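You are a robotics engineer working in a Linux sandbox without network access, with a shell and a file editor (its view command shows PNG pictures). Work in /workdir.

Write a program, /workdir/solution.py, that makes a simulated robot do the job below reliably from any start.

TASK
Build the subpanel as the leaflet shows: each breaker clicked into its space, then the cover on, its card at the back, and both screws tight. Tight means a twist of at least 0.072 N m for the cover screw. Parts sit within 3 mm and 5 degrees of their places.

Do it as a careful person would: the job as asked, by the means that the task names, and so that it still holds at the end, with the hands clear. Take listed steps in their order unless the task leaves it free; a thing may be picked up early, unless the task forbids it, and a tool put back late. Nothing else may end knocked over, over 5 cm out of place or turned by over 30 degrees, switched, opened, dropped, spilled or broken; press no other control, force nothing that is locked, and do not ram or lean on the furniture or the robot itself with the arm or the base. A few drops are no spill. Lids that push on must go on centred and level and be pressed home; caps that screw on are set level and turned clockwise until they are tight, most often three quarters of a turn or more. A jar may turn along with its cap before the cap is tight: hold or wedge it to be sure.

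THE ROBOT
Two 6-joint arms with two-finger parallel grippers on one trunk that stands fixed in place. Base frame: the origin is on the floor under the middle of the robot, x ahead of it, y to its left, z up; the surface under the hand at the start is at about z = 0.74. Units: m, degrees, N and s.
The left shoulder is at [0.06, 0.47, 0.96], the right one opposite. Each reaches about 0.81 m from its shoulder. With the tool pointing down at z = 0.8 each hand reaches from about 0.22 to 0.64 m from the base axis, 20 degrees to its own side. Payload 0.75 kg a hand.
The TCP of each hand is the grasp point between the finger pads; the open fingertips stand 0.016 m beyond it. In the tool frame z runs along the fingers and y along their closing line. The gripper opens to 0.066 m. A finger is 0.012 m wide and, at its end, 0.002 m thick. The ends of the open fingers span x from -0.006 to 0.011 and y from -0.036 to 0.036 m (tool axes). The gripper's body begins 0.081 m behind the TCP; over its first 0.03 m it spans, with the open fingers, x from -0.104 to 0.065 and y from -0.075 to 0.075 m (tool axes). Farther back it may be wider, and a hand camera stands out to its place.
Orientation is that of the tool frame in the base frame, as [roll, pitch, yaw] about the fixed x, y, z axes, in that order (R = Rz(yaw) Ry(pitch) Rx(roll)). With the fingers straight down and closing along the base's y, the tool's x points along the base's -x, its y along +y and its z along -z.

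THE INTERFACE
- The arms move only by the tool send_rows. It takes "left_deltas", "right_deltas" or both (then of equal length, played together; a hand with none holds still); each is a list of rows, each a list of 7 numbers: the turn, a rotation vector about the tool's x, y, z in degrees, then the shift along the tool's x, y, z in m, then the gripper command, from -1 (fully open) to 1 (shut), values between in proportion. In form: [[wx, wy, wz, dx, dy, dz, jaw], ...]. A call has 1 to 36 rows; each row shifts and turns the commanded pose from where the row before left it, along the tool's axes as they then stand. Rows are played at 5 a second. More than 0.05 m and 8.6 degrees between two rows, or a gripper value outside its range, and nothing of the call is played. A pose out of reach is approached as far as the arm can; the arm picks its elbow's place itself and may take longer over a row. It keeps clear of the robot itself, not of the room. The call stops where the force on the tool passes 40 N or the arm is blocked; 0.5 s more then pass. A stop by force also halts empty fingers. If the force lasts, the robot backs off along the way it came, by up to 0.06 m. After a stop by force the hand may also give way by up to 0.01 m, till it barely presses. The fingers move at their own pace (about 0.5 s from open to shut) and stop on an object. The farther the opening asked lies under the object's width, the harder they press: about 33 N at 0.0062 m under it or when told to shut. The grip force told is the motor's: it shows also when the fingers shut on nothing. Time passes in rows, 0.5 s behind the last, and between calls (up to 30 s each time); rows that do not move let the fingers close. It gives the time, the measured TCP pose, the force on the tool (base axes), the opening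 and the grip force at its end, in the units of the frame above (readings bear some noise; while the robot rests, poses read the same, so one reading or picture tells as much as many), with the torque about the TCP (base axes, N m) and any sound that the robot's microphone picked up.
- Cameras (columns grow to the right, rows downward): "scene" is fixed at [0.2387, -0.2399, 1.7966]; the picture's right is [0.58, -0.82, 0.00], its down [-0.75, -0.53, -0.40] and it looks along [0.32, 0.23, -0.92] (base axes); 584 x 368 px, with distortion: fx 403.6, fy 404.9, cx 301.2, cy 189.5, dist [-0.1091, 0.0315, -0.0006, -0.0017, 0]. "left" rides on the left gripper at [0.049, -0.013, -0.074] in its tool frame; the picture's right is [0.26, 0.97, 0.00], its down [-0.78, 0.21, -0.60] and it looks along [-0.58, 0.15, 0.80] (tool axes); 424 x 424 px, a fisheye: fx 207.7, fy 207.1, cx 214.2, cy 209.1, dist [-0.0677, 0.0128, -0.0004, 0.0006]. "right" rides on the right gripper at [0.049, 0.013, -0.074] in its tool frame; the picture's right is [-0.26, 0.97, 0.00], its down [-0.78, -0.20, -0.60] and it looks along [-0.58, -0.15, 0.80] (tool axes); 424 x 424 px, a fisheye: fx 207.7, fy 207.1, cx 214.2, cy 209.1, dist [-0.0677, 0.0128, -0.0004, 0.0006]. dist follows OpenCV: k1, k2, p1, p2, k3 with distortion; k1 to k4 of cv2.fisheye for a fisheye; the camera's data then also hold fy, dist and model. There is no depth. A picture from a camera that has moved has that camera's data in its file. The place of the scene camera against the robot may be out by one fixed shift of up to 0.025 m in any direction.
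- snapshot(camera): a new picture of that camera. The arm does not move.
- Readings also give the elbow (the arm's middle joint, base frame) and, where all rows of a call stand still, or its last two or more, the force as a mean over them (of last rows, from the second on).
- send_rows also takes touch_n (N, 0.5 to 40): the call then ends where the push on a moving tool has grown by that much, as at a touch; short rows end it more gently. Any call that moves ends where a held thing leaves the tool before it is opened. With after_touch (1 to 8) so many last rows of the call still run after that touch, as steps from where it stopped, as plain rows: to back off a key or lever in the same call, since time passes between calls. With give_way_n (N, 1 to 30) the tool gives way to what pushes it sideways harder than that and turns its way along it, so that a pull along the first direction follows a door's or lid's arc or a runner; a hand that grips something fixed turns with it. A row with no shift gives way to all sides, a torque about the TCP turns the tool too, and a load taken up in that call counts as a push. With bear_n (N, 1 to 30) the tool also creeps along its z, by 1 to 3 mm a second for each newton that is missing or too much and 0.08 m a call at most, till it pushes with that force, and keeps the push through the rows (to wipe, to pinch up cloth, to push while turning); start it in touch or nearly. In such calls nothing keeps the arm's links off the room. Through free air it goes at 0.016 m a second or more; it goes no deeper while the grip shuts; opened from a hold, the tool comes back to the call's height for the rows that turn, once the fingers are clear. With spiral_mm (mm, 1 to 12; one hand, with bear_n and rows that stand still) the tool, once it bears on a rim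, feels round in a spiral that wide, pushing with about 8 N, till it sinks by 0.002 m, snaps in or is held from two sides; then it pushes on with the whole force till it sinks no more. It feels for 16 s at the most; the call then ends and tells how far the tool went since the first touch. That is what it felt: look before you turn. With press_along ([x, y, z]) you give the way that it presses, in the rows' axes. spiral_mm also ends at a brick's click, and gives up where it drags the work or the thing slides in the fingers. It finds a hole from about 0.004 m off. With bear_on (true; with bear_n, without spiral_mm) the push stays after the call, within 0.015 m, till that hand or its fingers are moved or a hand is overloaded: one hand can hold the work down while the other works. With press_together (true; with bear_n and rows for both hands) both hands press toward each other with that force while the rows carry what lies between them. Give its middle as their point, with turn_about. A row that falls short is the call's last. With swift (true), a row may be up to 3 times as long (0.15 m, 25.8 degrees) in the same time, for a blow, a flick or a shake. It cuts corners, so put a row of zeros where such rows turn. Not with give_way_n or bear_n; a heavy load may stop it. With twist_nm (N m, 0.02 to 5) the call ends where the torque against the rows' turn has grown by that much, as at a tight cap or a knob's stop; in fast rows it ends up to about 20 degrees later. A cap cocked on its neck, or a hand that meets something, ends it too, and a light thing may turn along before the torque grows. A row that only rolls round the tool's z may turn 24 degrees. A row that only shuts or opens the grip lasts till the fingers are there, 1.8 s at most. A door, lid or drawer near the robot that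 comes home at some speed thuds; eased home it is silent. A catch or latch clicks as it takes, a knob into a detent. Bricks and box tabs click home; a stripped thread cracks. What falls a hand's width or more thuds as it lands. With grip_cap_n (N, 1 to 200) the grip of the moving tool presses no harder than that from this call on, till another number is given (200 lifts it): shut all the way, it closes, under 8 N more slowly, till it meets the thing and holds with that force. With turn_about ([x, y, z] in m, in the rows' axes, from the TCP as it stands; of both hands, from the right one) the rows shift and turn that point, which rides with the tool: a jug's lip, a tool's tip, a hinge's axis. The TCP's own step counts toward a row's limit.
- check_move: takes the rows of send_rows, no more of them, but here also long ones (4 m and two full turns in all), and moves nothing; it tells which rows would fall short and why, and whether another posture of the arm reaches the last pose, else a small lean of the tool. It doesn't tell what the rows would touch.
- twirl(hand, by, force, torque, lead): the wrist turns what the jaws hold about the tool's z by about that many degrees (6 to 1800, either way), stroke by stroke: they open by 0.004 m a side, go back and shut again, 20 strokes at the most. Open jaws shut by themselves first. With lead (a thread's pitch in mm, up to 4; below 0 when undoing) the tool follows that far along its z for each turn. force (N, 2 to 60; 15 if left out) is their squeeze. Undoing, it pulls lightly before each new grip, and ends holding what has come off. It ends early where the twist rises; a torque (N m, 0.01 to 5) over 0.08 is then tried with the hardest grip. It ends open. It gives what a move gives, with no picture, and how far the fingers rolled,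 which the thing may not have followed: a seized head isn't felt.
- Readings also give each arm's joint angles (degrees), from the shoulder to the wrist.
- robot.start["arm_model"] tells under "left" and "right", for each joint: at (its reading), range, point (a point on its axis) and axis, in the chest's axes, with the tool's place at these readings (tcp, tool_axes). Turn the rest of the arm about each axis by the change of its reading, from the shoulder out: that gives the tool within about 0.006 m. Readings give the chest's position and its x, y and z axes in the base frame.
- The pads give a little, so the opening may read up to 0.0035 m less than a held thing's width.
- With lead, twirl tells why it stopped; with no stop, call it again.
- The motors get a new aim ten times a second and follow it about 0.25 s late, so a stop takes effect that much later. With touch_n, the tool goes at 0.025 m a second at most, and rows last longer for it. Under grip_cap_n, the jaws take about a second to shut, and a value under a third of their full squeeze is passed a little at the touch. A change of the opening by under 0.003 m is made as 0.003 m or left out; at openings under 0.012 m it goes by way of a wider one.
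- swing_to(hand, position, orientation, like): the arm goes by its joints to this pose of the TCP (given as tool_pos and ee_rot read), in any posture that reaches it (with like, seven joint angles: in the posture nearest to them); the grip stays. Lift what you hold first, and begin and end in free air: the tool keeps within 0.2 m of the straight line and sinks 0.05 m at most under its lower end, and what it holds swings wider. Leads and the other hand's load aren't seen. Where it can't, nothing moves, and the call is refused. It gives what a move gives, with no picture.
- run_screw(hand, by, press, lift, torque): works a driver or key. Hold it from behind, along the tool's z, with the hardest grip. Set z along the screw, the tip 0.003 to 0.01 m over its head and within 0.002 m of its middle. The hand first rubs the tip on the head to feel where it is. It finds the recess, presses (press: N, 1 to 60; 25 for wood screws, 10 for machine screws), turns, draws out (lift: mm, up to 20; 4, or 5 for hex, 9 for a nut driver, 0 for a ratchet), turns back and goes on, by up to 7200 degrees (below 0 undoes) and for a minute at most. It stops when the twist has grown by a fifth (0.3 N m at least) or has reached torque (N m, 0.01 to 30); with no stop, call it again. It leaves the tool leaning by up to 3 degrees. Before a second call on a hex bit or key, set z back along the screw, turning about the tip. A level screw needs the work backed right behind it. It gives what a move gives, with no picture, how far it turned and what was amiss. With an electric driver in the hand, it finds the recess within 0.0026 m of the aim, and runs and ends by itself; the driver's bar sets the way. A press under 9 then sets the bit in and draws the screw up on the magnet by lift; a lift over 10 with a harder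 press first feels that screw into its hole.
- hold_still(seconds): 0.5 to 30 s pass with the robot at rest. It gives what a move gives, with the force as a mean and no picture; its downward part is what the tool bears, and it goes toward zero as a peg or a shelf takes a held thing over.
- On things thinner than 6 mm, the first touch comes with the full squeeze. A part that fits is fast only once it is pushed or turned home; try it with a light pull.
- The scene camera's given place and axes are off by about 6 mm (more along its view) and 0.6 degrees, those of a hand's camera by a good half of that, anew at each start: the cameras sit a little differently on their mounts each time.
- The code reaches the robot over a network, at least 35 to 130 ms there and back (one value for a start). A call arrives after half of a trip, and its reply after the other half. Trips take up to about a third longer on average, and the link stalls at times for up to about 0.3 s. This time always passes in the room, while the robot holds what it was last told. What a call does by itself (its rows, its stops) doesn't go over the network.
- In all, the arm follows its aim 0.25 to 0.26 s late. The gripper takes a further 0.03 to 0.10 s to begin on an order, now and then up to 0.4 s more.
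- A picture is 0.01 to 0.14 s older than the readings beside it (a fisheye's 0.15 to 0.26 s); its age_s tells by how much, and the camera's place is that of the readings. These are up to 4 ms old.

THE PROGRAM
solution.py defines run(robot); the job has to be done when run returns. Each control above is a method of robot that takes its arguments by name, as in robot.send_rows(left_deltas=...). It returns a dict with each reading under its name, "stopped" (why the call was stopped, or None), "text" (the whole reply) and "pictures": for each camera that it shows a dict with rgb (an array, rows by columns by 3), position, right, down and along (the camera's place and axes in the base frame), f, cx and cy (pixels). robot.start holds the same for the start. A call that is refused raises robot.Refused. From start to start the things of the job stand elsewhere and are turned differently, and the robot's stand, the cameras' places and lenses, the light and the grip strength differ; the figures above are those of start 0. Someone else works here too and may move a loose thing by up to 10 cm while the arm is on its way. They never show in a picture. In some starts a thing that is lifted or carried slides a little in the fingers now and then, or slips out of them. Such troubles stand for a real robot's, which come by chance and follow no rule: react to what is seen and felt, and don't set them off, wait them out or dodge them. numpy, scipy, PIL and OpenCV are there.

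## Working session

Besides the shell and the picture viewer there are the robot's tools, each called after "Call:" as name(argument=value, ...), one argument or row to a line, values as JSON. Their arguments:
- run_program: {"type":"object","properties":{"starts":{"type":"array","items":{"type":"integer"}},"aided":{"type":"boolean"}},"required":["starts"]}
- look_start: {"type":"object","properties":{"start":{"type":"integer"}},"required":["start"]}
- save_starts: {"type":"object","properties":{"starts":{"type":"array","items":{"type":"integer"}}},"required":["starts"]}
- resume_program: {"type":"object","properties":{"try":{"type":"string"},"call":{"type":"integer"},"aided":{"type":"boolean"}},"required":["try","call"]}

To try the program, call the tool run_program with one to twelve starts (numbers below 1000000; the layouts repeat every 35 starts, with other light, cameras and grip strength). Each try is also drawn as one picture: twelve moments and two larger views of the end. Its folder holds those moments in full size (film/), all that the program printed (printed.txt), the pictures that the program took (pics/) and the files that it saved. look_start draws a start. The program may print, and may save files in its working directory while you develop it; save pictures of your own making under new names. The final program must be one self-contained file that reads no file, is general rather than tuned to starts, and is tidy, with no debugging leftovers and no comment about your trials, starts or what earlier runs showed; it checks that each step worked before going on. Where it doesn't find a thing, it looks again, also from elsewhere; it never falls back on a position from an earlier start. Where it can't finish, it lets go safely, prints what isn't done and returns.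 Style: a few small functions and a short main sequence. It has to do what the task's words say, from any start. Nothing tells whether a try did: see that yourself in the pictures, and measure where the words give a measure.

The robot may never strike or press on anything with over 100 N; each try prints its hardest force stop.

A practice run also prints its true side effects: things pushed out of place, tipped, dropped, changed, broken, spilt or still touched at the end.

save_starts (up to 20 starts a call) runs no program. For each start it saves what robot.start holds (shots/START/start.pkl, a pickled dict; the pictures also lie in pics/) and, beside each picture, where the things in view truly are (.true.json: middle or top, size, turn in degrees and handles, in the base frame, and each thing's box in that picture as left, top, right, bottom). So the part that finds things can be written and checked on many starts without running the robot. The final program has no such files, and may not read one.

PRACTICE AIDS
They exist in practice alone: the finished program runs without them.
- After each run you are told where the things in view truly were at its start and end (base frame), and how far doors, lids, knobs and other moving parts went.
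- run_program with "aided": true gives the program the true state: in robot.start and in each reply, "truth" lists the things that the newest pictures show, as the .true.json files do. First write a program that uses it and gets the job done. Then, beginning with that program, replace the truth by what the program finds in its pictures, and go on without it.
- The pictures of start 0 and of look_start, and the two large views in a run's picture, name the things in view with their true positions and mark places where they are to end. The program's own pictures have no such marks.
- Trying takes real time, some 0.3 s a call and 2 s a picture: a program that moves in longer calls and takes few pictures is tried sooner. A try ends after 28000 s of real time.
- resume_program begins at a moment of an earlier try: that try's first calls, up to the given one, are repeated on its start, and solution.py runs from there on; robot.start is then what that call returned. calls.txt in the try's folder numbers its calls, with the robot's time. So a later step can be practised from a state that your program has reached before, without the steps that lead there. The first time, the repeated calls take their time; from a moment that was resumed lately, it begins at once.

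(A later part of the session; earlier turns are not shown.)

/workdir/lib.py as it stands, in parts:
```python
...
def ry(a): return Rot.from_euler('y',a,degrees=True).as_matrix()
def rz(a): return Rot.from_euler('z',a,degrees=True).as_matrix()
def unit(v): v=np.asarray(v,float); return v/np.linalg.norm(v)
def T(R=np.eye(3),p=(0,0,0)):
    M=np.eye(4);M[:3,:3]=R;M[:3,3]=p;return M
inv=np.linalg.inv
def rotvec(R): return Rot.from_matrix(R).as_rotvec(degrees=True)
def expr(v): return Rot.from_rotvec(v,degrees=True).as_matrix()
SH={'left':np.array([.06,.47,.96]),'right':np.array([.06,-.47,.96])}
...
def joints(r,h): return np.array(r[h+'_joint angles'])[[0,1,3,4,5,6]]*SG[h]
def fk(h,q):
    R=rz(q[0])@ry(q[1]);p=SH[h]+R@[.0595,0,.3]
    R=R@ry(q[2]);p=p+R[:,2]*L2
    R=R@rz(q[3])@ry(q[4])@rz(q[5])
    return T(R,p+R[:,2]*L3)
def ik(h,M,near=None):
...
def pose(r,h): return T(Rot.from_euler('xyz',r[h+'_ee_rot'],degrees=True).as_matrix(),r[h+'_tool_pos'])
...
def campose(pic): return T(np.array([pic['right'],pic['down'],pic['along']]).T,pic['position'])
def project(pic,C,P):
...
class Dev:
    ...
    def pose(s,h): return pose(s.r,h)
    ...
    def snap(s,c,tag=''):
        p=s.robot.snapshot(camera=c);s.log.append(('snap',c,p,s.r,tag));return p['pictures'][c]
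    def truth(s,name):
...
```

Call:
run_program(
  starts=[0,1,2],
  aided=true,
)

```text
start 0: the program ran to its end; ended at 297 s after 227 calls; force stops 0; side effects: none; picture: runs/006_start0/film.png
truly, at the start (base frame, m): panel cover middle [0.714, 0.253, 0.756], turned -107.0 degrees; double breaker middle [0.686, -0.311, 0.765], turned -64.0 degrees; single breaker middle [0.526, 0.136, 0.752], turned 10.0 degrees; single breaker middle [0.524, -0.308, 0.752], turned -4.0 degrees; single breaker middle [0.415, 0.16, 0.752], turned -102.0 degrees; single breaker middle [0.529, -0.392, 0.782], turned -98.0 degrees; single breaker middle [0.532, 0.278, 0.752], turned -2.0 degrees; single breaker middle [0.549, -0.47, 0.752], turned 169.0 degrees; panel screwdriver middle [0.465, -0.1, 0.755], turned -112.0 degrees; subpanel box middle [0.62, -0.1, 0.777], turned -90.0 degrees
truly, at the end (base frame, m): panel cover middle [0.714, 0.253, 0.756], turned -107.0 degrees; double breaker middle [0.686, -0.311, 0.765], turned -64.0 degrees; single breaker middle [0.526, 0.136, 0.752], turned 10.0 degrees; single breaker middle [0.524, -0.308, 0.752], turned -4.0 degrees; single breaker middle [0.415, 0.16, 0.752], turned -102.0 degrees; single breaker middle [0.529, -0.392, 0.782], turned -98.0 degrees; single breaker middle [0.532, 0.278, 0.752], turned -2.0 degrees; single breaker middle [0.549, -0.47, 0.752], turned 169.0 degrees
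4, 0.6, -2.4] w 0.0659 st 0.583 
left [0.5307 0.3484 1.0017] err [-0.8  2.   0.1] [-0.4  0.9 -0.1] F [-9.9, 2.6, -2.1] w 0.0659 st 0.587 
left [0.5152 0.389  1.0157] err [  2.3  -3.  -17.9] [-0.7  1.9  0. ] F [11.2, -1.9, 0.9] w 0.0659 st 0.583 
left [0.4007 0.364  0.9467] err [-0.5  0.1 -8. ] [-0.3  1.6 -0.1] F [6.8, -1.5, 0.3] w 0.0659 st 0.419 
left [0.4182 0.2325 0.9208] err [-0.4  1.5 -0.1] [-0.2 -0.2  0.4] F [-7.7, 3.0, -0.8] w 0.0659 st 0.516 
left [0.4243 0.3828 0.9379] err [  0.9  -0.8 -12.3] [-0.5  1.4  0.3] F [6.5, -1.2, -1.7] w 0.0659 st 0.493 
left [0.4229 0.2208 0.95  ] err [ 1.3  1.5 -8.6] [ 0.1  1.3 -0.1] F [6.1, -2.2, 0.1] w 0.0659 st 0.405 
left [0.4832 0.2063 0.961 ] err [-0.1 -0.3  2.3] [-0.4 -0.1 -0.3] F [-5.8, 3.2, -0.5] w 0.0659 st 0.579 
left [0.403  0.3735 0.9117] err [-0.5 -1.2 -7.6] [-0.5  1.4 -0.5] F [6.8, -1.4, -0.6] w 0.0659 st 0.438 
left [0.38   0.4067 0.9215] err [ 2.9 -3.2 -8.5] [-1.   1.   0.4] F [5.5, 0.6, -2.1] w 0.0659 st 0.427 
left [0.403  0.3735 0.9117] err [-2.3  1.8  1.7] [-0.8  0.5 -0.4] F [-4.7, 0.2, 0.9] w 0.0659 st 0.438 
left [0.4238 0.3385 0.9028] err [-3.   2.5  1.8] [-0.6  0.5 -0.2] F [-5.1, 2.0, 0.0] w 0.0659 st 0.449 
left [0.403  0.3735 0.9117] err [-0.3 -2.1 -9.1] [-0.6  1.1  0.5] F [6.9, -0.9, -1.8] w 0.0659 st 0.438 
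left [0.3939 0.3491 0.9479] err [-0.6  0.9 -2.9] [-0.4  0.2 -0.2] F [-4.4, 0.4, -1.3] w 0.0659 st 0.460 
left [0.5303 0.2584 1.0108] err [-3.2  3.6  1.2] [-0.6  0.7  0.3] F [-8.3, 3.3, -1.7] w 0.0659 st 0.568 
left [0.5091 0.2573 0.9771] err [  1.    1.2 -13.7] [-0.1  1.7 -0.1] F [7.2, -1.6, 0.2] w 0.0659 st 0.477 
left [0.312  0.0589 0.9713] err [0.8 1.3 2.6] [-0.4 -0.3  0.5] F [-2.8, 6.3, -1.6] w 0.0659 st 0.496 
left [0.38 0.25 0.95] err [ 1.2 -1.1  1.7] [-0.5 -0.3  0.1] F [-6.0, 3.2, -1.6] w 0.0659 st 0.480 
left [0.38 0.25 0.95] err [ 1.4 -0.8  1.9] [-0.6 -0.1  0.1] F [-5.2, 3.2, -1.1] w 0.0659 st 0.480 
left [0.38 0.25 0.95] err [ 1.9 -0.7  2. ] [-0.8 -0.1  0.1] F [-3.0, 2.3, -0.9] w 0.0529 st 0.480 
left [0.38 0.25 0.95] err [ 2.3 -0.3  2. ] [-0.6 -0.2  0. ] F [-3.2, 2.9, -0.9] w 0.04 st 0.480 
left [0.38 0.25 0.95] err [ 2.  -0.3  2.3] [-0.6  0.  -0.1] F [-4.7, 1.9, -1.2] w 0.0259 st 0.480 
left [0.38 0.25 0.95] err [ 1.9 -0.7  2.3] [-0.8  0.  -0.1] F [-1.9, 0.8, 0.9] w 0.013 st 0.480 
left [0.38 0.25 0.95] err [ 2.3 -0.2  2.2] [-0.7 -0.1 -0.2] F [-3.2, 2.8, -0.2] w 0.0 st 0.480 
left [0.25 0.6  1.05] err [  0.2  -1.7 -10.4] [-2.2  0.9 -0.2] F [0.2, 0.1, -3.3] w 0.0659 st 0.370

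start 1: the program ran to its end; ended at 303 s after 227 calls; force stops 0; side effects: none; picture: runs/006_start1/film.png
truly, at the start (base frame, m): panel cover middle [0.64, 0.417, 0.756], turned 0.0 degrees; double breaker middle [0.64, -0.21, 0.765], turned 104.0 degrees; single breaker middle [0.507, 0.195, 0.782], turned -70.0 degrees; single breaker middle [0.363, -0.173, 0.752], turned 145.0 degrees; single breaker middle [0.472, 0.241, 0.752], turned 10.0 degrees; single breaker middle [0.512, -0.278, 0.782], turned -89.0 degrees; single breaker middle [0.336, 0.227, 0.752], turned -45.0 degrees; single breaker middle [0.413, -0.386, 0.752], turned 157.0 degrees; panel screwdriver middle [0.403, 0.045, 0.755], turned -83.0 degrees; subpanel box middle [0.57, 0.0, 0.777], turned -90.0 degrees; cover screw holder middle [0.6, -0.33, 0.749], turned -90.0 degrees
truly, at the end (base frame, m): panel cover middle [0.64, 0.417, 0.756], turned 0.0 degrees; double breaker middle [0.64, -0.21, 0.765], turned 104.0 degrees; single breaker middle [0.507, 0.195, 0.782], turned -70.0 degrees; single breaker middle [0.363, -0.173, 0.752], turned 145.0 degrees; single breaker middle [0.472, 0.241, 0.752], turned 10.0 degrees; single breaker middle [0.512, -0.278, 0.782], turned -89.0 degrees; single breaker middle [0.336, 0.227, 0.752], turned -45.0 degrees; single breaker middle [0.413, -0.386, 0.752], turned 157.0 degrees; cover screw middle [0.706, -0.347, 0.743], turned 107.0 degrees; cover screw middle [0.5, -0.323, 0.743], turned -129.0 degrees
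 1.   0.9] [-0.4  0.6  0.2] F [-10.5, 1.5, -2.9] w 0.066 st 0.583 
left [0.5307 0.3484 1.0017] err [-0.1  2.9  1.1] [-0.1  0.8 -0. ] F [-9.7, 2.0, -2.8] w 0.066 st 0.587 
left [0.5152 0.389  1.0157] err [  3.   -1.1 -15.8] [-0.4  1.8  0. ] F [11.4, -1.0, 0.9] w 0.066 st 0.583 
left [0.4007 0.364  0.9467] err [ 0.7 -0.5 -6.1] [-0.2  1.3 -0.3] F [5.9, -0.9, 0.7] w 0.066 st 0.419 
left [0.4182 0.2325 0.9208] err [-0.5  2.7  1.1] [ 0.1 -0.3  0.6] F [-6.9, 3.2, -0.6] w 0.066 st 0.516 
left [0.4243 0.3828 0.9379] err [  0.5  -1.6 -10.8] [-0.2  1.4  0. ] F [4.5, -0.7, -1.6] w 0.066 st 0.493 
left [0.4229 0.2208 0.95  ] err [ 0.4  0.9 -8.4] [ 0.5  1.2 -0.2] F [6.2, -2.3, 0.0] w 0.066 st 0.405 
left [0.4832 0.2063 0.961 ] err [-0.6  0.1  2.3] [-0.2 -0.3 -0.5] F [-9.8, 4.7, -2.2] w 0.066 st 0.579 
left [0.403  0.3735 0.9117] err [ 0.4 -1.7 -6.9] [-0.2  1.3 -0.5] F [6.9, -0.9, -1.5] w 0.066 st 0.438 
left [0.38   0.4067 0.9215] err [ 2.1 -2.1 -7.5] [-0.7  0.9  0.2] F [6.1, 0.2, -1.2] w 0.066 st 0.427 
left [0.403  0.3735 0.9117] err [-1.8  1.9  2. ] [-0.4  0.3 -0.2] F [-4.5, 0.8, 0.9] w 0.066 st 0.438 
left [0.4238 0.3385 0.9028] err [-0.6  3.   1. ] [-0.4  0.2 -0.5] F [-4.9, 1.7, 0.4] w 0.066 st 0.449 
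left [0.403  0.3735 0.9117] err [ 1.7 -1.6 -9.7] [-0.4  1.3  0.1] F [6.1, -1.0, -2.9] w 0.066 st 0.438 
left [0.3939 0.3491 0.9479] err [-0.4  1.3 -6.3] [-0.2  0.9  0. ] F [-2.2, 1.0, -1.8] w 0.066 st 0.460 
left [0.5303 0.2584 1.0108] err [-0.1  1.2  2.3] [-0.1  0.2  0.3] F [-9.1, 3.0, -2.3] w 0.066 st 0.568 
left [0.5091 0.2573 0.9771] err [  1.5   0.7 -13. ] [ 0.2  1.6 -0.3] F [5.7, -2.2, 1.4] w 0.066 st 0.477 
left [0.312  0.0589 0.9713] err [-0.3  3.6  1.4] [-0.2 -0.3  0.3] F [-3.1, 5.0, -1.2] w 0.066 st 0.496 
left [0.38 0.25 0.95] err [-0.5 -0.1  2.5] [-0.2 -0.6 -0. ] F [-5.4, 2.6, -1.1] w 0.066 st 0.480 
left [0.38 0.25 0.95] err [-0.2  0.3  2.6] [-0.2 -0.6  0.1] F [-4.1, 2.1, -0.9] w 0.066 st 0.480 
left [0.38 0.25 0.95] err [-0.2  0.4  1.8] [-0.1 -0.3  0. ] F [-5.0, 2.9, -1.2] w 0.053 st 0.480 
left [0.38 0.25 0.95] err [0.3 0.6 2. ] [-0.4 -0.2  0. ] F [-4.7, 1.8, -1.7] w 0.04 st 0.480 
left [0.38 0.25 0.95] err [0.6 0.5 2.2] [-0.4 -0.2  0. ] F [-3.3, 1.4, -0.2] w 0.026 st 0.480 
left [0.38 0.25 0.95] err [0.7 0.5 2.2] [-0.4 -0.3  0. ] F [-2.5, 1.1, 0.2] w 0.013 st 0.480 
left [0.38 0.25 0.95] err [0.9 0.5 2.1] [-0.3 -0.3  0. ] F [-2.9, 2.4, 0.4] w 0.0 st 0.480 
left [0.25 0.6  1.05] err [-0.8 -1.2 -7.3] [-1.7  0.6  0. ] F [0.6, 0.3, -3.0] w 0.066 st 0.370

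start 2: the program ran to its end; ended at 298 s after 227 calls; force stops 0; side effects: none; picture: runs/006_start2/film.png
truly, at the start (base frame, m): panel cover middle [0.721, 0.273, 0.756], turned 86.0 degrees; double breaker middle [0.625, -0.319, 0.765], turned -59.0 degrees; single breaker middle [0.419, 0.079, 0.752], turned 177.0 degrees; single breaker middle [0.505, -0.304, 0.782], turned -60.0 degrees; single breaker middle [0.449, 0.179, 0.752], turned -95.0 degrees; single breaker middle [0.404, -0.274, 0.782], turned -64.0 degrees; single breaker middle [0.403, 0.308, 0.752], turned 115.0 degrees; single breaker middle [0.515, -0.456, 0.752], turned -91.0 degrees; panel screwdriver middle [0.403, -0.123, 0.755], turned -91.0 degrees; subpanel box middle [0.57, -0.1, 0.777], turned -90.0 degrees; cover screw holder middle [0.6, -0.43, 0.749], turned -90.0 degrees; leaflet middle [0.824, -0.161, 0.873], turned -100.0 degrees
truly, at the end (base frame, m): panel cover middle [0.721, 0.273, 0.756], turned 86.0 degrees; double breaker middle [0.625, -0.319, 0.765], turned -59.0 degrees; single breaker middle [0.419, 0.079, 0.752], turned 177.0 degrees; single breaker middle [0.505, -0.304, 0.782], turned -60.0 degrees; single breaker middle [0.449, 0.179, 0.752], turned -95.0 degrees; single breaker middle [0.404, -0.274, 0.782], turned -64.0 degrees; single breaker middle [0.403, 0.308, 0.752], turned 115.0 degrees; single breaker middle [0.515, -0.456, 0.752], turned -91.0 degrees
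6  0.5  0.1] F [-11.1, 1.0, -2.7] w 0.066 st 0.583 
left [0.5307 0.3484 1.0017] err [-2.1  2.9  1.7] [-0.3  0.7 -0.1] F [-11.7, 3.0, -2.4] w 0.066 st 0.587 
left [0.5152 0.389  1.0157] err [  3.2  -1.3 -15.9] [-0.7  1.5 -0.1] F [12.0, -1.1, 2.1] w 0.066 st 0.583 
left [0.4007 0.364  0.9467] err [ 1.   0.3 -6.7] [-0.7  1.1 -0.1] F [6.1, -1.5, 0.0] w 0.066 st 0.419 
left [0.4182 0.2325 0.9208] err [-0.2  2.   1.7] [-0.2 -0.5  0.3] F [-7.9, 3.4, -1.1] w 0.066 st 0.516 
left [0.4243 0.3828 0.9379] err [  2.2  -2.5 -10.3] [-0.7  1.1  0.4] F [6.4, -0.3, -1.2] w 0.066 st 0.493 
left [0.4229 0.2208 0.95  ] err [ 1.2  1.2 -9.2] [0.4 1.2 0.1] F [6.4, -2.9, 0.1] w 0.066 st 0.405 
left [0.4832 0.2063 0.961 ] err [-0.5 -0.9  2.4] [-0.4  0.  -0.4] F [-0.3, -0.6, 1.8] w 0.066 st 0.579 
left [0.403  0.3735 0.9117] err [-0.5 -2.1 -7.9] [-0.7  1.3 -0.3] F [7.8, 0.1, -0.1] w 0.066 st 0.438 
left [0.38   0.4067 0.9215] err [ 2.8 -3.  -7.3] [-0.8  0.5  0.3] F [6.2, -2.1, -1.1] w 0.066 st 0.427 
left [0.403  0.3735 0.9117] err [-2.6  0.8  1.8] [-0.9  0.2 -0.1] F [-6.6, 1.3, 0.0] w 0.066 st 0.438 
left [0.4238 0.3385 0.9028] err [-3.5  2.3  1.8] [-0.6  0.3 -0.4] F [-6.4, 1.3, -0.1] w 0.066 st 0.449 
left [0.403  0.3735 0.9117] err [ 1.9 -2.2 -8.8] [-0.8  0.7  0.2] F [6.4, -2.1, -2.2] w 0.066 st 0.438 
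left [0.3939 0.3491 0.9479] err [-1.6  2.  -3.9] [-0.6  0.5 -0.3] F [-4.9, 1.7, -2.1] w 0.066 st 0.460 
left [0.5303 0.2584 1.0108] err [-1.6  2.9  1.9] [-0.6  0.4  0.3] F [-9.9, 3.7, -2.6] w 0.066 st 0.568 
left [0.5091 0.2573 0.9771] err [  1.6   0.9 -11.6] [-0.2  1.7 -0.2] F [6.9, -2.6, 1.0] w 0.066 st 0.477 
left [0.312  0.0589 0.9713] err [0.6 2.9 2.4] [-0.3 -0.4  0.3] F [-4.2, 7.2, -1.8] w 0.066 st 0.496 
left [0.38 0.25 0.95] err [-1.7 -1.3  1.9] [-0.7 -0.5 -0.1] F [-6.0, 4.6, -1.8] w 0.066 st 0.480 
left [0.38 0.25 0.95] err [-1.5 -1.4  1.8] [-0.6 -0.3 -0.1] F [-6.1, 3.0, -1.1] w 0.066 st 0.480 
left [0.38 0.25 0.95] err [-1.2 -1.3  2. ] [-0.6 -0.3 -0.1] F [-3.2, 2.6, -0.1] w 0.053 st 0.480 
left [0.38 0.25 0.95] err [-1.1 -1.3  1.9] [-0.6 -0.4 -0.1] F [-4.1, 2.2, -0.7] w 0.04 st 0.480 
left [0.38 0.25 0.95] err [-0.9 -1.2  2. ] [-0.6 -0.4 -0.1] F [-3.5, 1.2, -0.6] w 0.026 st 0.480 
left [0.38 0.25 0.95] err [-0.6 -1.1  2.1] [-0.5 -0.4 -0. ] F [-2.9, 1.9, -0.8] w 0.013 st 0.480 
left [0.38 0.25 0.95] err [-1.  -1.3  2.3] [-0.6 -0.2 -0.2] F [-1.6, 0.8, 1.1] w 0.0 st 0.480 
left [0.25 0.6  1.05] err [ -0.3   0.1 -10.9] [-2.   0.8 -0.4] F [-0.3, -0.3, -3.9] w 0.0658 st 0.370
```

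```bash
cd /workdir; ls runs; grep -c . runs/*/printed.txt; grep '!' runs/00[6-8]*/printed.txt | cut -c1-250 | head
```

```text
003_start1
004_start0
005_start3
006_start0
006_start1
006_start2
runs/004_start0/printed.txt:42
runs/005_start3/printed.txt:70
runs/006_start0/printed.txt:126
runs/006_start1/printed.txt:126
runs/006_start2/printed.txt:126
```

```bash
cd /workdir; cat > sfm.py <<'E'
import sys
from lib import *
from scipy.optimize import least_squares
from scipy.sparse import lil_matrix, csr_matrix
import scipy.sparse as sp
ZT=.74;X0,X1,Y0,Y1,RES=.2,.95,-.75,.75,.001
def ortho(pic,C):
    X,Y=np.meshgrid(np.arange(X0,X1,RES),np.arange(Y0,Y1,RES),indexing='ij')
    P=np.stack([X,Y,np.full_like(X,ZT)],-1);uv=project(pic,C,P).astype(np.float32)
    im=cv2.remap(pic['rgb'],uv[...,0],uv[...,1],cv2.INTER_CUBIC)
    d=P-C[:3,3]
    ok=(np.hypot(uv[...,0]-212,uv[...,1]-212)<205)&(np.hypot(d[...,0],d[...,1])<1.5*-d[...,2])
    f=cv2.GaussianBlur(im,(0,0),1.2).astype(np.float32)+1
    wood=(f[...,0]>1.2*f[...,2])&(f[...,1]>1.1*f[...,2])&(f[...,0]<1.6*f[...,1])&(f[...,0]>35)
    wood=cv2.morphologyEx(wood.astype(np.uint8),cv2.MORPH_CLOSE,np.ones((7,7)))
    m=cv2.erode(wood&ok,np.ones((9,9))).astype(np.float32)
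    g=np.log(im.astype(np.float32).sum(-1)+20)
    hp=(cv2.GaussianBlur(g,(0,0),1.0)-cv2.GaussianBlur(g*m,(0,0),5)/(cv2.GaussianBlur(m,(0,0),5)+1e-3))*m
    return im,hp,m
def match(a,b,search,step=36,half=24,down=1):
    ha,ma=a;hb,mb=b;out=[]
    both=cv2.blur(ma*mb,(2*half,2*half))
    for i in range(half+search,ha.shape[0]-half-search,step):
        for j in range(half+search,ha.shape[1]-half-search,step):
            if both[i,j]<.8: continue
            t=ha[i-half:i+half+1,j-half:j+half+1];w=hb[i-half-search:i+half+search+1,j-half-search:j+half+search+1]
            c=cv2.matchTemplate(w,t,cv2.TM_CCORR_NORMED);k=np.unravel_index(c.argmax(),c.shape)
            if c[k]<.6 or min(k)==0 or max(k)==2*search: continue
            n=c[k[0]-1:k[0]+2,k[1]-1:k[1]+2].astype(float)
            g=np.array([n[2,1]-n[0,1],n[1,2]-n[1,0]])/2
            H=-np.array([[n[2,1]+n[0,1]-2*n[1,1],(n[2,2]+n[0,0]-n[0,2]-n[2,0])/4],[0,n[1,2]+n[1,0]-2*n[1,1]]]);H[1,0]=H[0,1]
            e,V=np.linalg.eigh(H)
            if e[0]<=0: continue
            s=np.linalg.solve(H,g)
            if np.abs(s).max()>1.5: continue
            out.append((np.array([i,j],float),np.array([i,j])+np.array(k)-search+s,(V*np.sqrt(e/.1)).T))
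    return out
def px2w(p): return np.array([X0+p[0]*RES,Y0+p[1]*RES,ZT])
def solve(Cs,C0,obs,wp,it=12,sc=1.):
    I=np.array([o[0] for o in obs]);J=np.array([o[1] for o in obs]);A=np.array([o[2] for o in obs]);B=np.array([o[3] for o in obs]);W=np.array([o[4] for o in obs])
    n=len(Cs);Cs=np.array(Cs)
    def hit(I,A):
        d=np.einsum('nij,nj->ni',Cs[I,:3,:3],A);o=Cs[I,:3,3];t=(ZT-o[:,2])/d[:,2];v=d*t[:,None]
        Pj=np.eye(3)[None]-d[:,:,None]/d[:,2,None,None]*np.array([0,0,1.])
        S=np.zeros((len(v),3,3));S[:,0,1]=v[:,2];S[:,0,2]=-v[:,1];S[:,1,0]=-v[:,2];S[:,1,2]=v[:,0];S[:,2,0]=v[:,1];S[:,2,1]=-v[:,0]
        return (o+v)[:,:2],np.concatenate([Pj,Pj@S],2)[:,:2]
    for k in range(it):
        pa,Ja=hit(I,A);pb,Jb=hit(J,B);r=np.einsum('nij,nj->ni',W,pa-pb)*1e3
        s=max(sc,sc*12*.6**k);w=1/(1+(r**2).sum(1)/s**2)
        Ja=W@Ja*1e3*w[:,None,None];Jb=-W@Jb*1e3*w[:,None,None];rw=r*w[:,None]
        m=len(r);rowi=np.repeat(np.arange(2*m),6)
        M=sp.csr_matrix((Ja.ravel(),(rowi,(np.repeat(I,2)[:,None]*6+np.arange(6)).ravel())),shape=(2*m,6*n))+sp.csr_matrix((Jb.ravel(),(rowi,(np.repeat(J,2)[:,None]*6+np.arange(6)).ravel())),shape=(2*m,6*n))
        H=(M.T@M).toarray();g=M.T@rw.ravel()
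        pw=np.tile([1/.01]*3+[1/.05]*3,n)*wp
        e=np.concatenate([np.r_[c[:3,3]-c0[:3,3],np.radians(rotvec(c[:3,:3]@c0[:3,:3].T))] for c,c0 in zip(Cs,C0)])
        # keep the scale: mean height fixed
        hrow=np.tile([0,0,1.,0,0,0],n)/n*1e6
        dx=-np.linalg.solve(H+np.diag(pw**2)+np.outer(hrow,hrow),g+pw**2*e+hrow*(hrow@e)).reshape(n,6)
        for c,x in zip(Cs,dx): c[:3,3]+=x[:3];c[:3,:3]=expr(np.degrees(x[3:]))@c[:3,:3]
    a=np.linalg.norm(r,axis=1);print('obs',len(r),'median',np.median(a),'inl',(a<1).mean())
    cnt=np.bincount(I[a<1],minlength=n)+np.bincount(J[a<1],minlength=n)
    return list(Cs),cnt
if __name__=='__main__':
    run=sys.argv[1]
    L=[x for x in pickle.load(open(run+'/log.pkl','rb')) if x[0]=='snap' and x[1]!='scene' and x[4]!='jaw']
    pics=[x[2]['pictures'][x[1]] for x in L];C0=[campose(p) for p in pics];Cs=[c.copy() for c in C0]
    for search,step,nb in [(36,60,10),(12,50,10),(4,40,14)]:
        O=[]
        for p,c in zip(pics,Cs):
            _,hp,m=ortho(p,c);O.append((hp.astype(np.float16),m.astype(np.uint8)))
        sm=np.array([o[1][::10,::10].ravel() for o in O],np.float32);ov=sm@sm.T;obs=[];rng=np.random.default_rng(0)
        for i in range(len(O)):
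            cand=[j for j in range(len(O)) if j!=i and ov[i,j]>120]
            for j in rng.permutation(cand)[:nb]:
                for a,b,W in match([x.astype(np.float32) for x in O[i]],[x.astype(np.float32) for x in O[j]],search,step):
                    obs.append((i,j,unit((px2w(a)-Cs[i][:3,3])@Cs[i][:3,:3]),unit((px2w(b)-Cs[j][:3,3])@Cs[j][:3,:3]),W))
        Cs,cnt=solve(Cs,C0,obs,.3,sc=1.5 if search>20 else .5)
    print(cnt)
    pickle.dump((L,Cs,cnt),open(run+'/sfm.pkl','wb'))
    acc=0;ws=0
    for p,c in zip(pics,Cs):
        im,hp,m=ortho(p,c);acc=acc+im*m[...,None];ws=ws+m[...,None]
    cv2.imwrite(run+'/mosaic.png',(acc/(ws+1e-3))[::-1,::-1,::-1].astype(np.uint8))
E
time (python3 sfm.py runs/006_start0 & OMP_NUM_THREADS=1 python3 sfm.py runs/006_start1; wait)
```

```text
obs 7379 median 0.5292410986224106 inl 0.6746171567963138
obs 13012 median 0.22143552436416022 inl 0.8791115893021826
obs 26612 median 0.1937627060386431 inl 0.9550954456636104
[ 362  762  895  631  586  743  809  676  835  193  575  669  664  671  580  550  781  313  880  636  449  524  503  594  616  455  374  806  534  372  422  317  607
  600  745  813  575  511  594  559  352  539  697  685  579  282  512  513  624  642  915  748  830  541 1065  173  410  652  662  792  418  446  335  525  420  424
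  354  382  386  451  589  385  160  470  922  928  466  498  404  305  682  644  764  561  837  598  584  902]
obs 10132 median 0.29580744523740043 inl 0.7999407816818003
obs 15146 median 0.14261667615996904 inl 0.9119239403142744
obs 32495 median 0.1367938021296112 inl 0.972549623018926
[ 447  755 1083  725  898  916  765  605 1090   88  891  688  892  813  692  791 1128  361  682  886  762  794  720  771  774  475  710  684  750  482  619  451  684
  528  620  584  514  943  686  924  365  667  918  611  513  429  590  667  991  850 1013  728  688  730 1368  215  471  770  890  691  583  653  475  757  720  437
  408  481  572  618  967  744  418 1213 1362  961  883  658  596  729  863  677  563  682  959  584  672 1135]
real	1m36.165s
user	3m0.831s
sys	0m5.859s
```

View /workdir/runs/006_start0/mosaic.png

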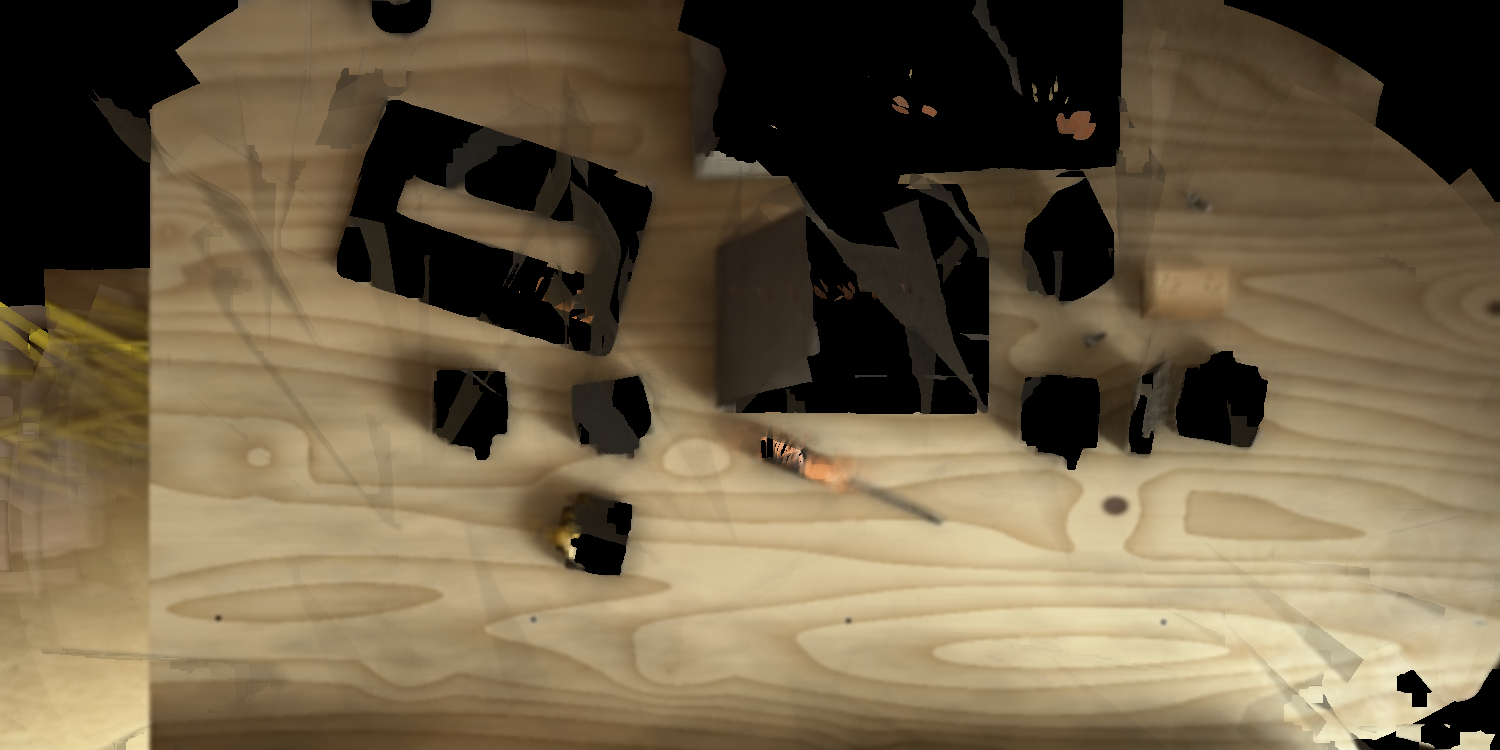

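```bash
cd /workdir; cat > errfit.py <<'E'
import sys
from lib import *
from scipy.optimize import least_squares
run=sys.argv[1]
L,Cs,cnt=pickle.load(open(run+'/sfm.pkl','rb'))
log=pickle.load(open(run+'/log.pkl','rb'));cm=[];last=None
for x in log:
    if x[0]=='cmd': last=x[2]
    if x[0]=='snap' and x[1]!='scene' and x[4]!='jaw': cm.append(last)
def frames(h,q):
    R=rz(q[0]);ax=[R[:,2]];pt=[SH[h]];R=R@ry(q[1]);ax.append(R[:,1]);pt.append(SH[h]);p=SH[h]+R@[.0595,0,.3]
    R=R@ry(q[2]);ax.append(R[:,1]);pt.append(p);p=p+R[:,2]*L2
    ax.append(R[:,2]);pt.append(p);R=R@rz(q[3]);ax.append(R[:,1]);pt.append(p);R=R@ry(q[4]);ax.append(R[:,2]);pt.append(p)
    return np.array(ax),np.array(pt),R@rz(q[5])
def grav(h,q):
    ax,pt,R=frames(h,q);w=pt[3]
    ms=[(.8,SH[h]+(pt[2]-SH[h])*.7,2),(.75,pt[2]+(w-pt[2])*.55,3),(.75,w+R@[-.012,0,.075],6)]
    return np.array([sum(np.cross(c-pt[j],[0,0,-9.8*m])@ax[j] for m,c,k in ms if j<k) for j in range(6)])
D=[]
for x,C,c in zip(L,Cs,cm):
    h=x[1];P=pose(x[3],h);q=ik(h,P,joints(x[3],h));qc=ik(h,c,q)
    D.append(dict(h=h,q=q,lag=qc-q,C=C,X=inv(P)@campose(x[2]['pictures'][h]),g=grav(h,q),P=P,tag=x[4]))
for h in SH: print(h,'mount',np.array([d['X'][:3,3] for d in D if d['h']==h]).mean(0),np.array([d['X'][:3,3] for d in D if d['h']==h]).std(0))
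def world(C,g):
    C=C.copy();C[:3,3]=(C[:3,3]-[.45,0,.74])*(1+g[3])+[.45,0,.74];return T(rz(g[2]),[g[0],g[1],0])@C
def model(d,p,feat):
    X=d['X']@T(expr(p[3:6]),p[:3]*1e-3);dq=sum(p[6+6*k:12+6*k]*f(d) for k,f in enumerate(feat))
    return d['q']+dq,X
def run_fit(feat,show=False):
    n=6+6*len(feat)
    def res(x):
        out=[]
        for d in D:
            p=x[4+n*(d['h']=='left'):][:n];q,X=model(d,p,feat);A=fk(d['h'],q)@X;B=world(d['C'],x[:4])
            out.append(np.r_[(B[:3,3]-A[:3,3])*1e3,rotvec(B[:3,:3]@A[:3,:3].T)*4])
        return np.r_[np.ravel(out),x[4:]*.1]
    s=least_squares(res,np.zeros(4+2*n),loss='soft_l1');r=s.fun[:6*len(D)].reshape(-1,6)
    print('rms mm',r[:,:3].std(0).round(2),'deg',(r[:,3:].std(0)/4).round(2),'glob',s.x[:4])
    if show:
        for k in range(2): print(s.x[4+n*k:][:n].reshape(-1,6).round(2))
    return s.x,n
one=lambda d:np.ones(6);g=lambda d:d['g'];sg=lambda d:np.tanh(d['g']/.03);lag=lambda d:np.tanh(d['lag']/.15)
run_fit([one]);run_fit([one,g],1)
x,n=run_fit([one,g,sg],1)
run_fit([one,g,sg,lag],1)
run_fit([one,g,sg,lambda d:np.sin(np.radians(d['q'])),lambda d:np.cos(np.radians(d['q']))],1)
out=[]
for d in D:
    p=x[4+n*(d['h']=='left'):][:n];q,X=model(d,p,[one,g,sg]);qt=ik(d['h'],world(d['C'],x[:4])@inv(X),q)
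    if qt is not None: out.append((d['h'],d['q'],qt-d['q'],d['g'],d['lag'],d['tag']))
im=np.full((900,1800,3),255,np.uint8)
for j in range(6):
  for r,k in enumerate([1,3,4]):
    xs=np.array([o[k][j] for o in out]);ys=np.array([o[2][j] for o in out])
    cv2.rectangle(im,(300*j,300*r),(300*j+299,300*r+299),(0,0,0));cv2.line(im,(300*j,300*r+150),(300*j+299,300*r+150),(200,200,200))
    cv2.putText(im,'j%d %s %.1f..%.1f'%(j,['q','grav','lag'][r],xs.min(),xs.max()),(300*j+4,300*r+14),0,.45,(0,0,0))
    for o,a,b in zip(out,xs,ys): cv2.circle(im,(int(300*j+10+280*(a-xs.min())/(np.ptp(xs)+1e-6)),int(300*r+150-b*30)),2,(255,0,0) if o[0]=='left' else (0,0,255),-1)
cv2.imwrite('v/a.png',im)
E
time python3 errfit.py runs/006_start1
```

```text
left mount [ 0.049  -0.013  -0.0741] [0.0004 0.0006 0.0002]
right mount [ 0.0484  0.0129 -0.0741] [0.0002 0.0004 0.0002]
rms mm [0.61 0.52 0.5 ] deg [0.17 0.15 0.07] glob [ 0.0012 -0.0021  0.1938 -0.0062]
rms mm [0.56 0.5  0.46] deg [0.15 0.14 0.08] glob [ 0.0013 -0.0021  0.183  -0.0064]
[[-1.72 -2.14  1.57 -0.36  0.66 -1.  ]
 [ 0.35 -0.06  0.25 -2.2  -0.01  2.92]
 [-0.   -0.02  0.07  0.13 -0.18 -2.22]]
[[ 1.7   2.11  1.   -0.11  1.21 -1.53]
 [ 1.91  0.26 -1.05 -6.1  -0.24  1.68]
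 [-0.   -0.02  0.28 -0.76 -0.3   1.  ]]
rms mm [0.55 0.49 0.46] deg [0.15 0.14 0.08] glob [ 0.0014 -0.0021  0.1804 -0.0064]
[[-1.69 -2.14  1.57 -0.36  0.64 -0.97]
 [ 0.35 -0.03  0.13 -2.19 -0.01  2.88]
 [-0.   -0.02  0.07  0.1  -0.   -0.04]
 [-0.   -0.03  0.13  0.   -0.03 -0.09]]
[[ 1.73  2.13  1.01 -0.11  1.17 -1.48]
 [ 1.91  0.13 -0.54 -6.08 -0.22  1.62]
 [ 0.   -0.02  0.29 -0.52 -0.65  1.91]
 [ 0.    0.13 -0.54 -0.07  0.08 -0.04]]
rms mm [0.55 0.5  0.45] deg [0.13 0.12 0.08] glob [ 0.0014 -0.0023  0.1627 -0.0066]
[[-1.44 -2.13  1.63 -0.38  0.49 -0.74]
 [ 0.32 -0.05  0.13 -2.15 -0.02  2.59]
 [-0.   -0.02  0.08  0.24 -0.06 -0.28]
 [-0.   -0.05  0.13 -0.02 -0.02 -0.09]
 [ 0.   -0.01 -0.01  0.07 -0.01  0.02]]
[[ 1.45  2.17  0.94 -0.09  1.39 -1.79]
 [ 1.86  0.19 -0.49 -6.   -0.24  1.94]
 [-0.   -0.03  0.25 -0.91 -0.61  1.54]
 [ 0.    0.19 -0.49 -0.03  0.07 -0.04]
 [-0.03  0.   -0.04 -0.15  0.   -0.06]]
rms mm [0.49 0.44 0.45] deg [0.14 0.13 0.08] glob [ 0.0011 -0.0019  0.2251 -0.0067]
[[-0.8  -1.94  1.46 -0.41  0.14 -0.28]
 [ 0.28  0.28  0.03 -2.44  0.07  2.  ]
 [-0.   -0.24  0.16  1.15  0.24 -0.63]
 [ 0.    0.28  0.03  0.01 -0.02 -0.1 ]
 [ 0.01  1.25 -0.12  0.62 -0.09 -0.  ]
 [ 0.16  0.44  0.09  0.24 -0.12  0.15]]
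[[ 2.51  2.33  1.1  -0.15  0.6  -0.7 ]
 [ 1.64  0.72 -0.97 -6.14 -0.05  0.78]
 [ 0.   -0.3   0.52  0.7  -0.97  0.51]
 [-0.    0.72 -0.97 -0.05  0.04 -0.06]
 [-0.08  1.5   0.39  0.7  -0.33 -0.1 ]
 [ 0.33 -0.02  0.19  0.04  0.17 -0.14]]
real	1m12.418s
user	1m22.811s
sys	0m0.122s
```

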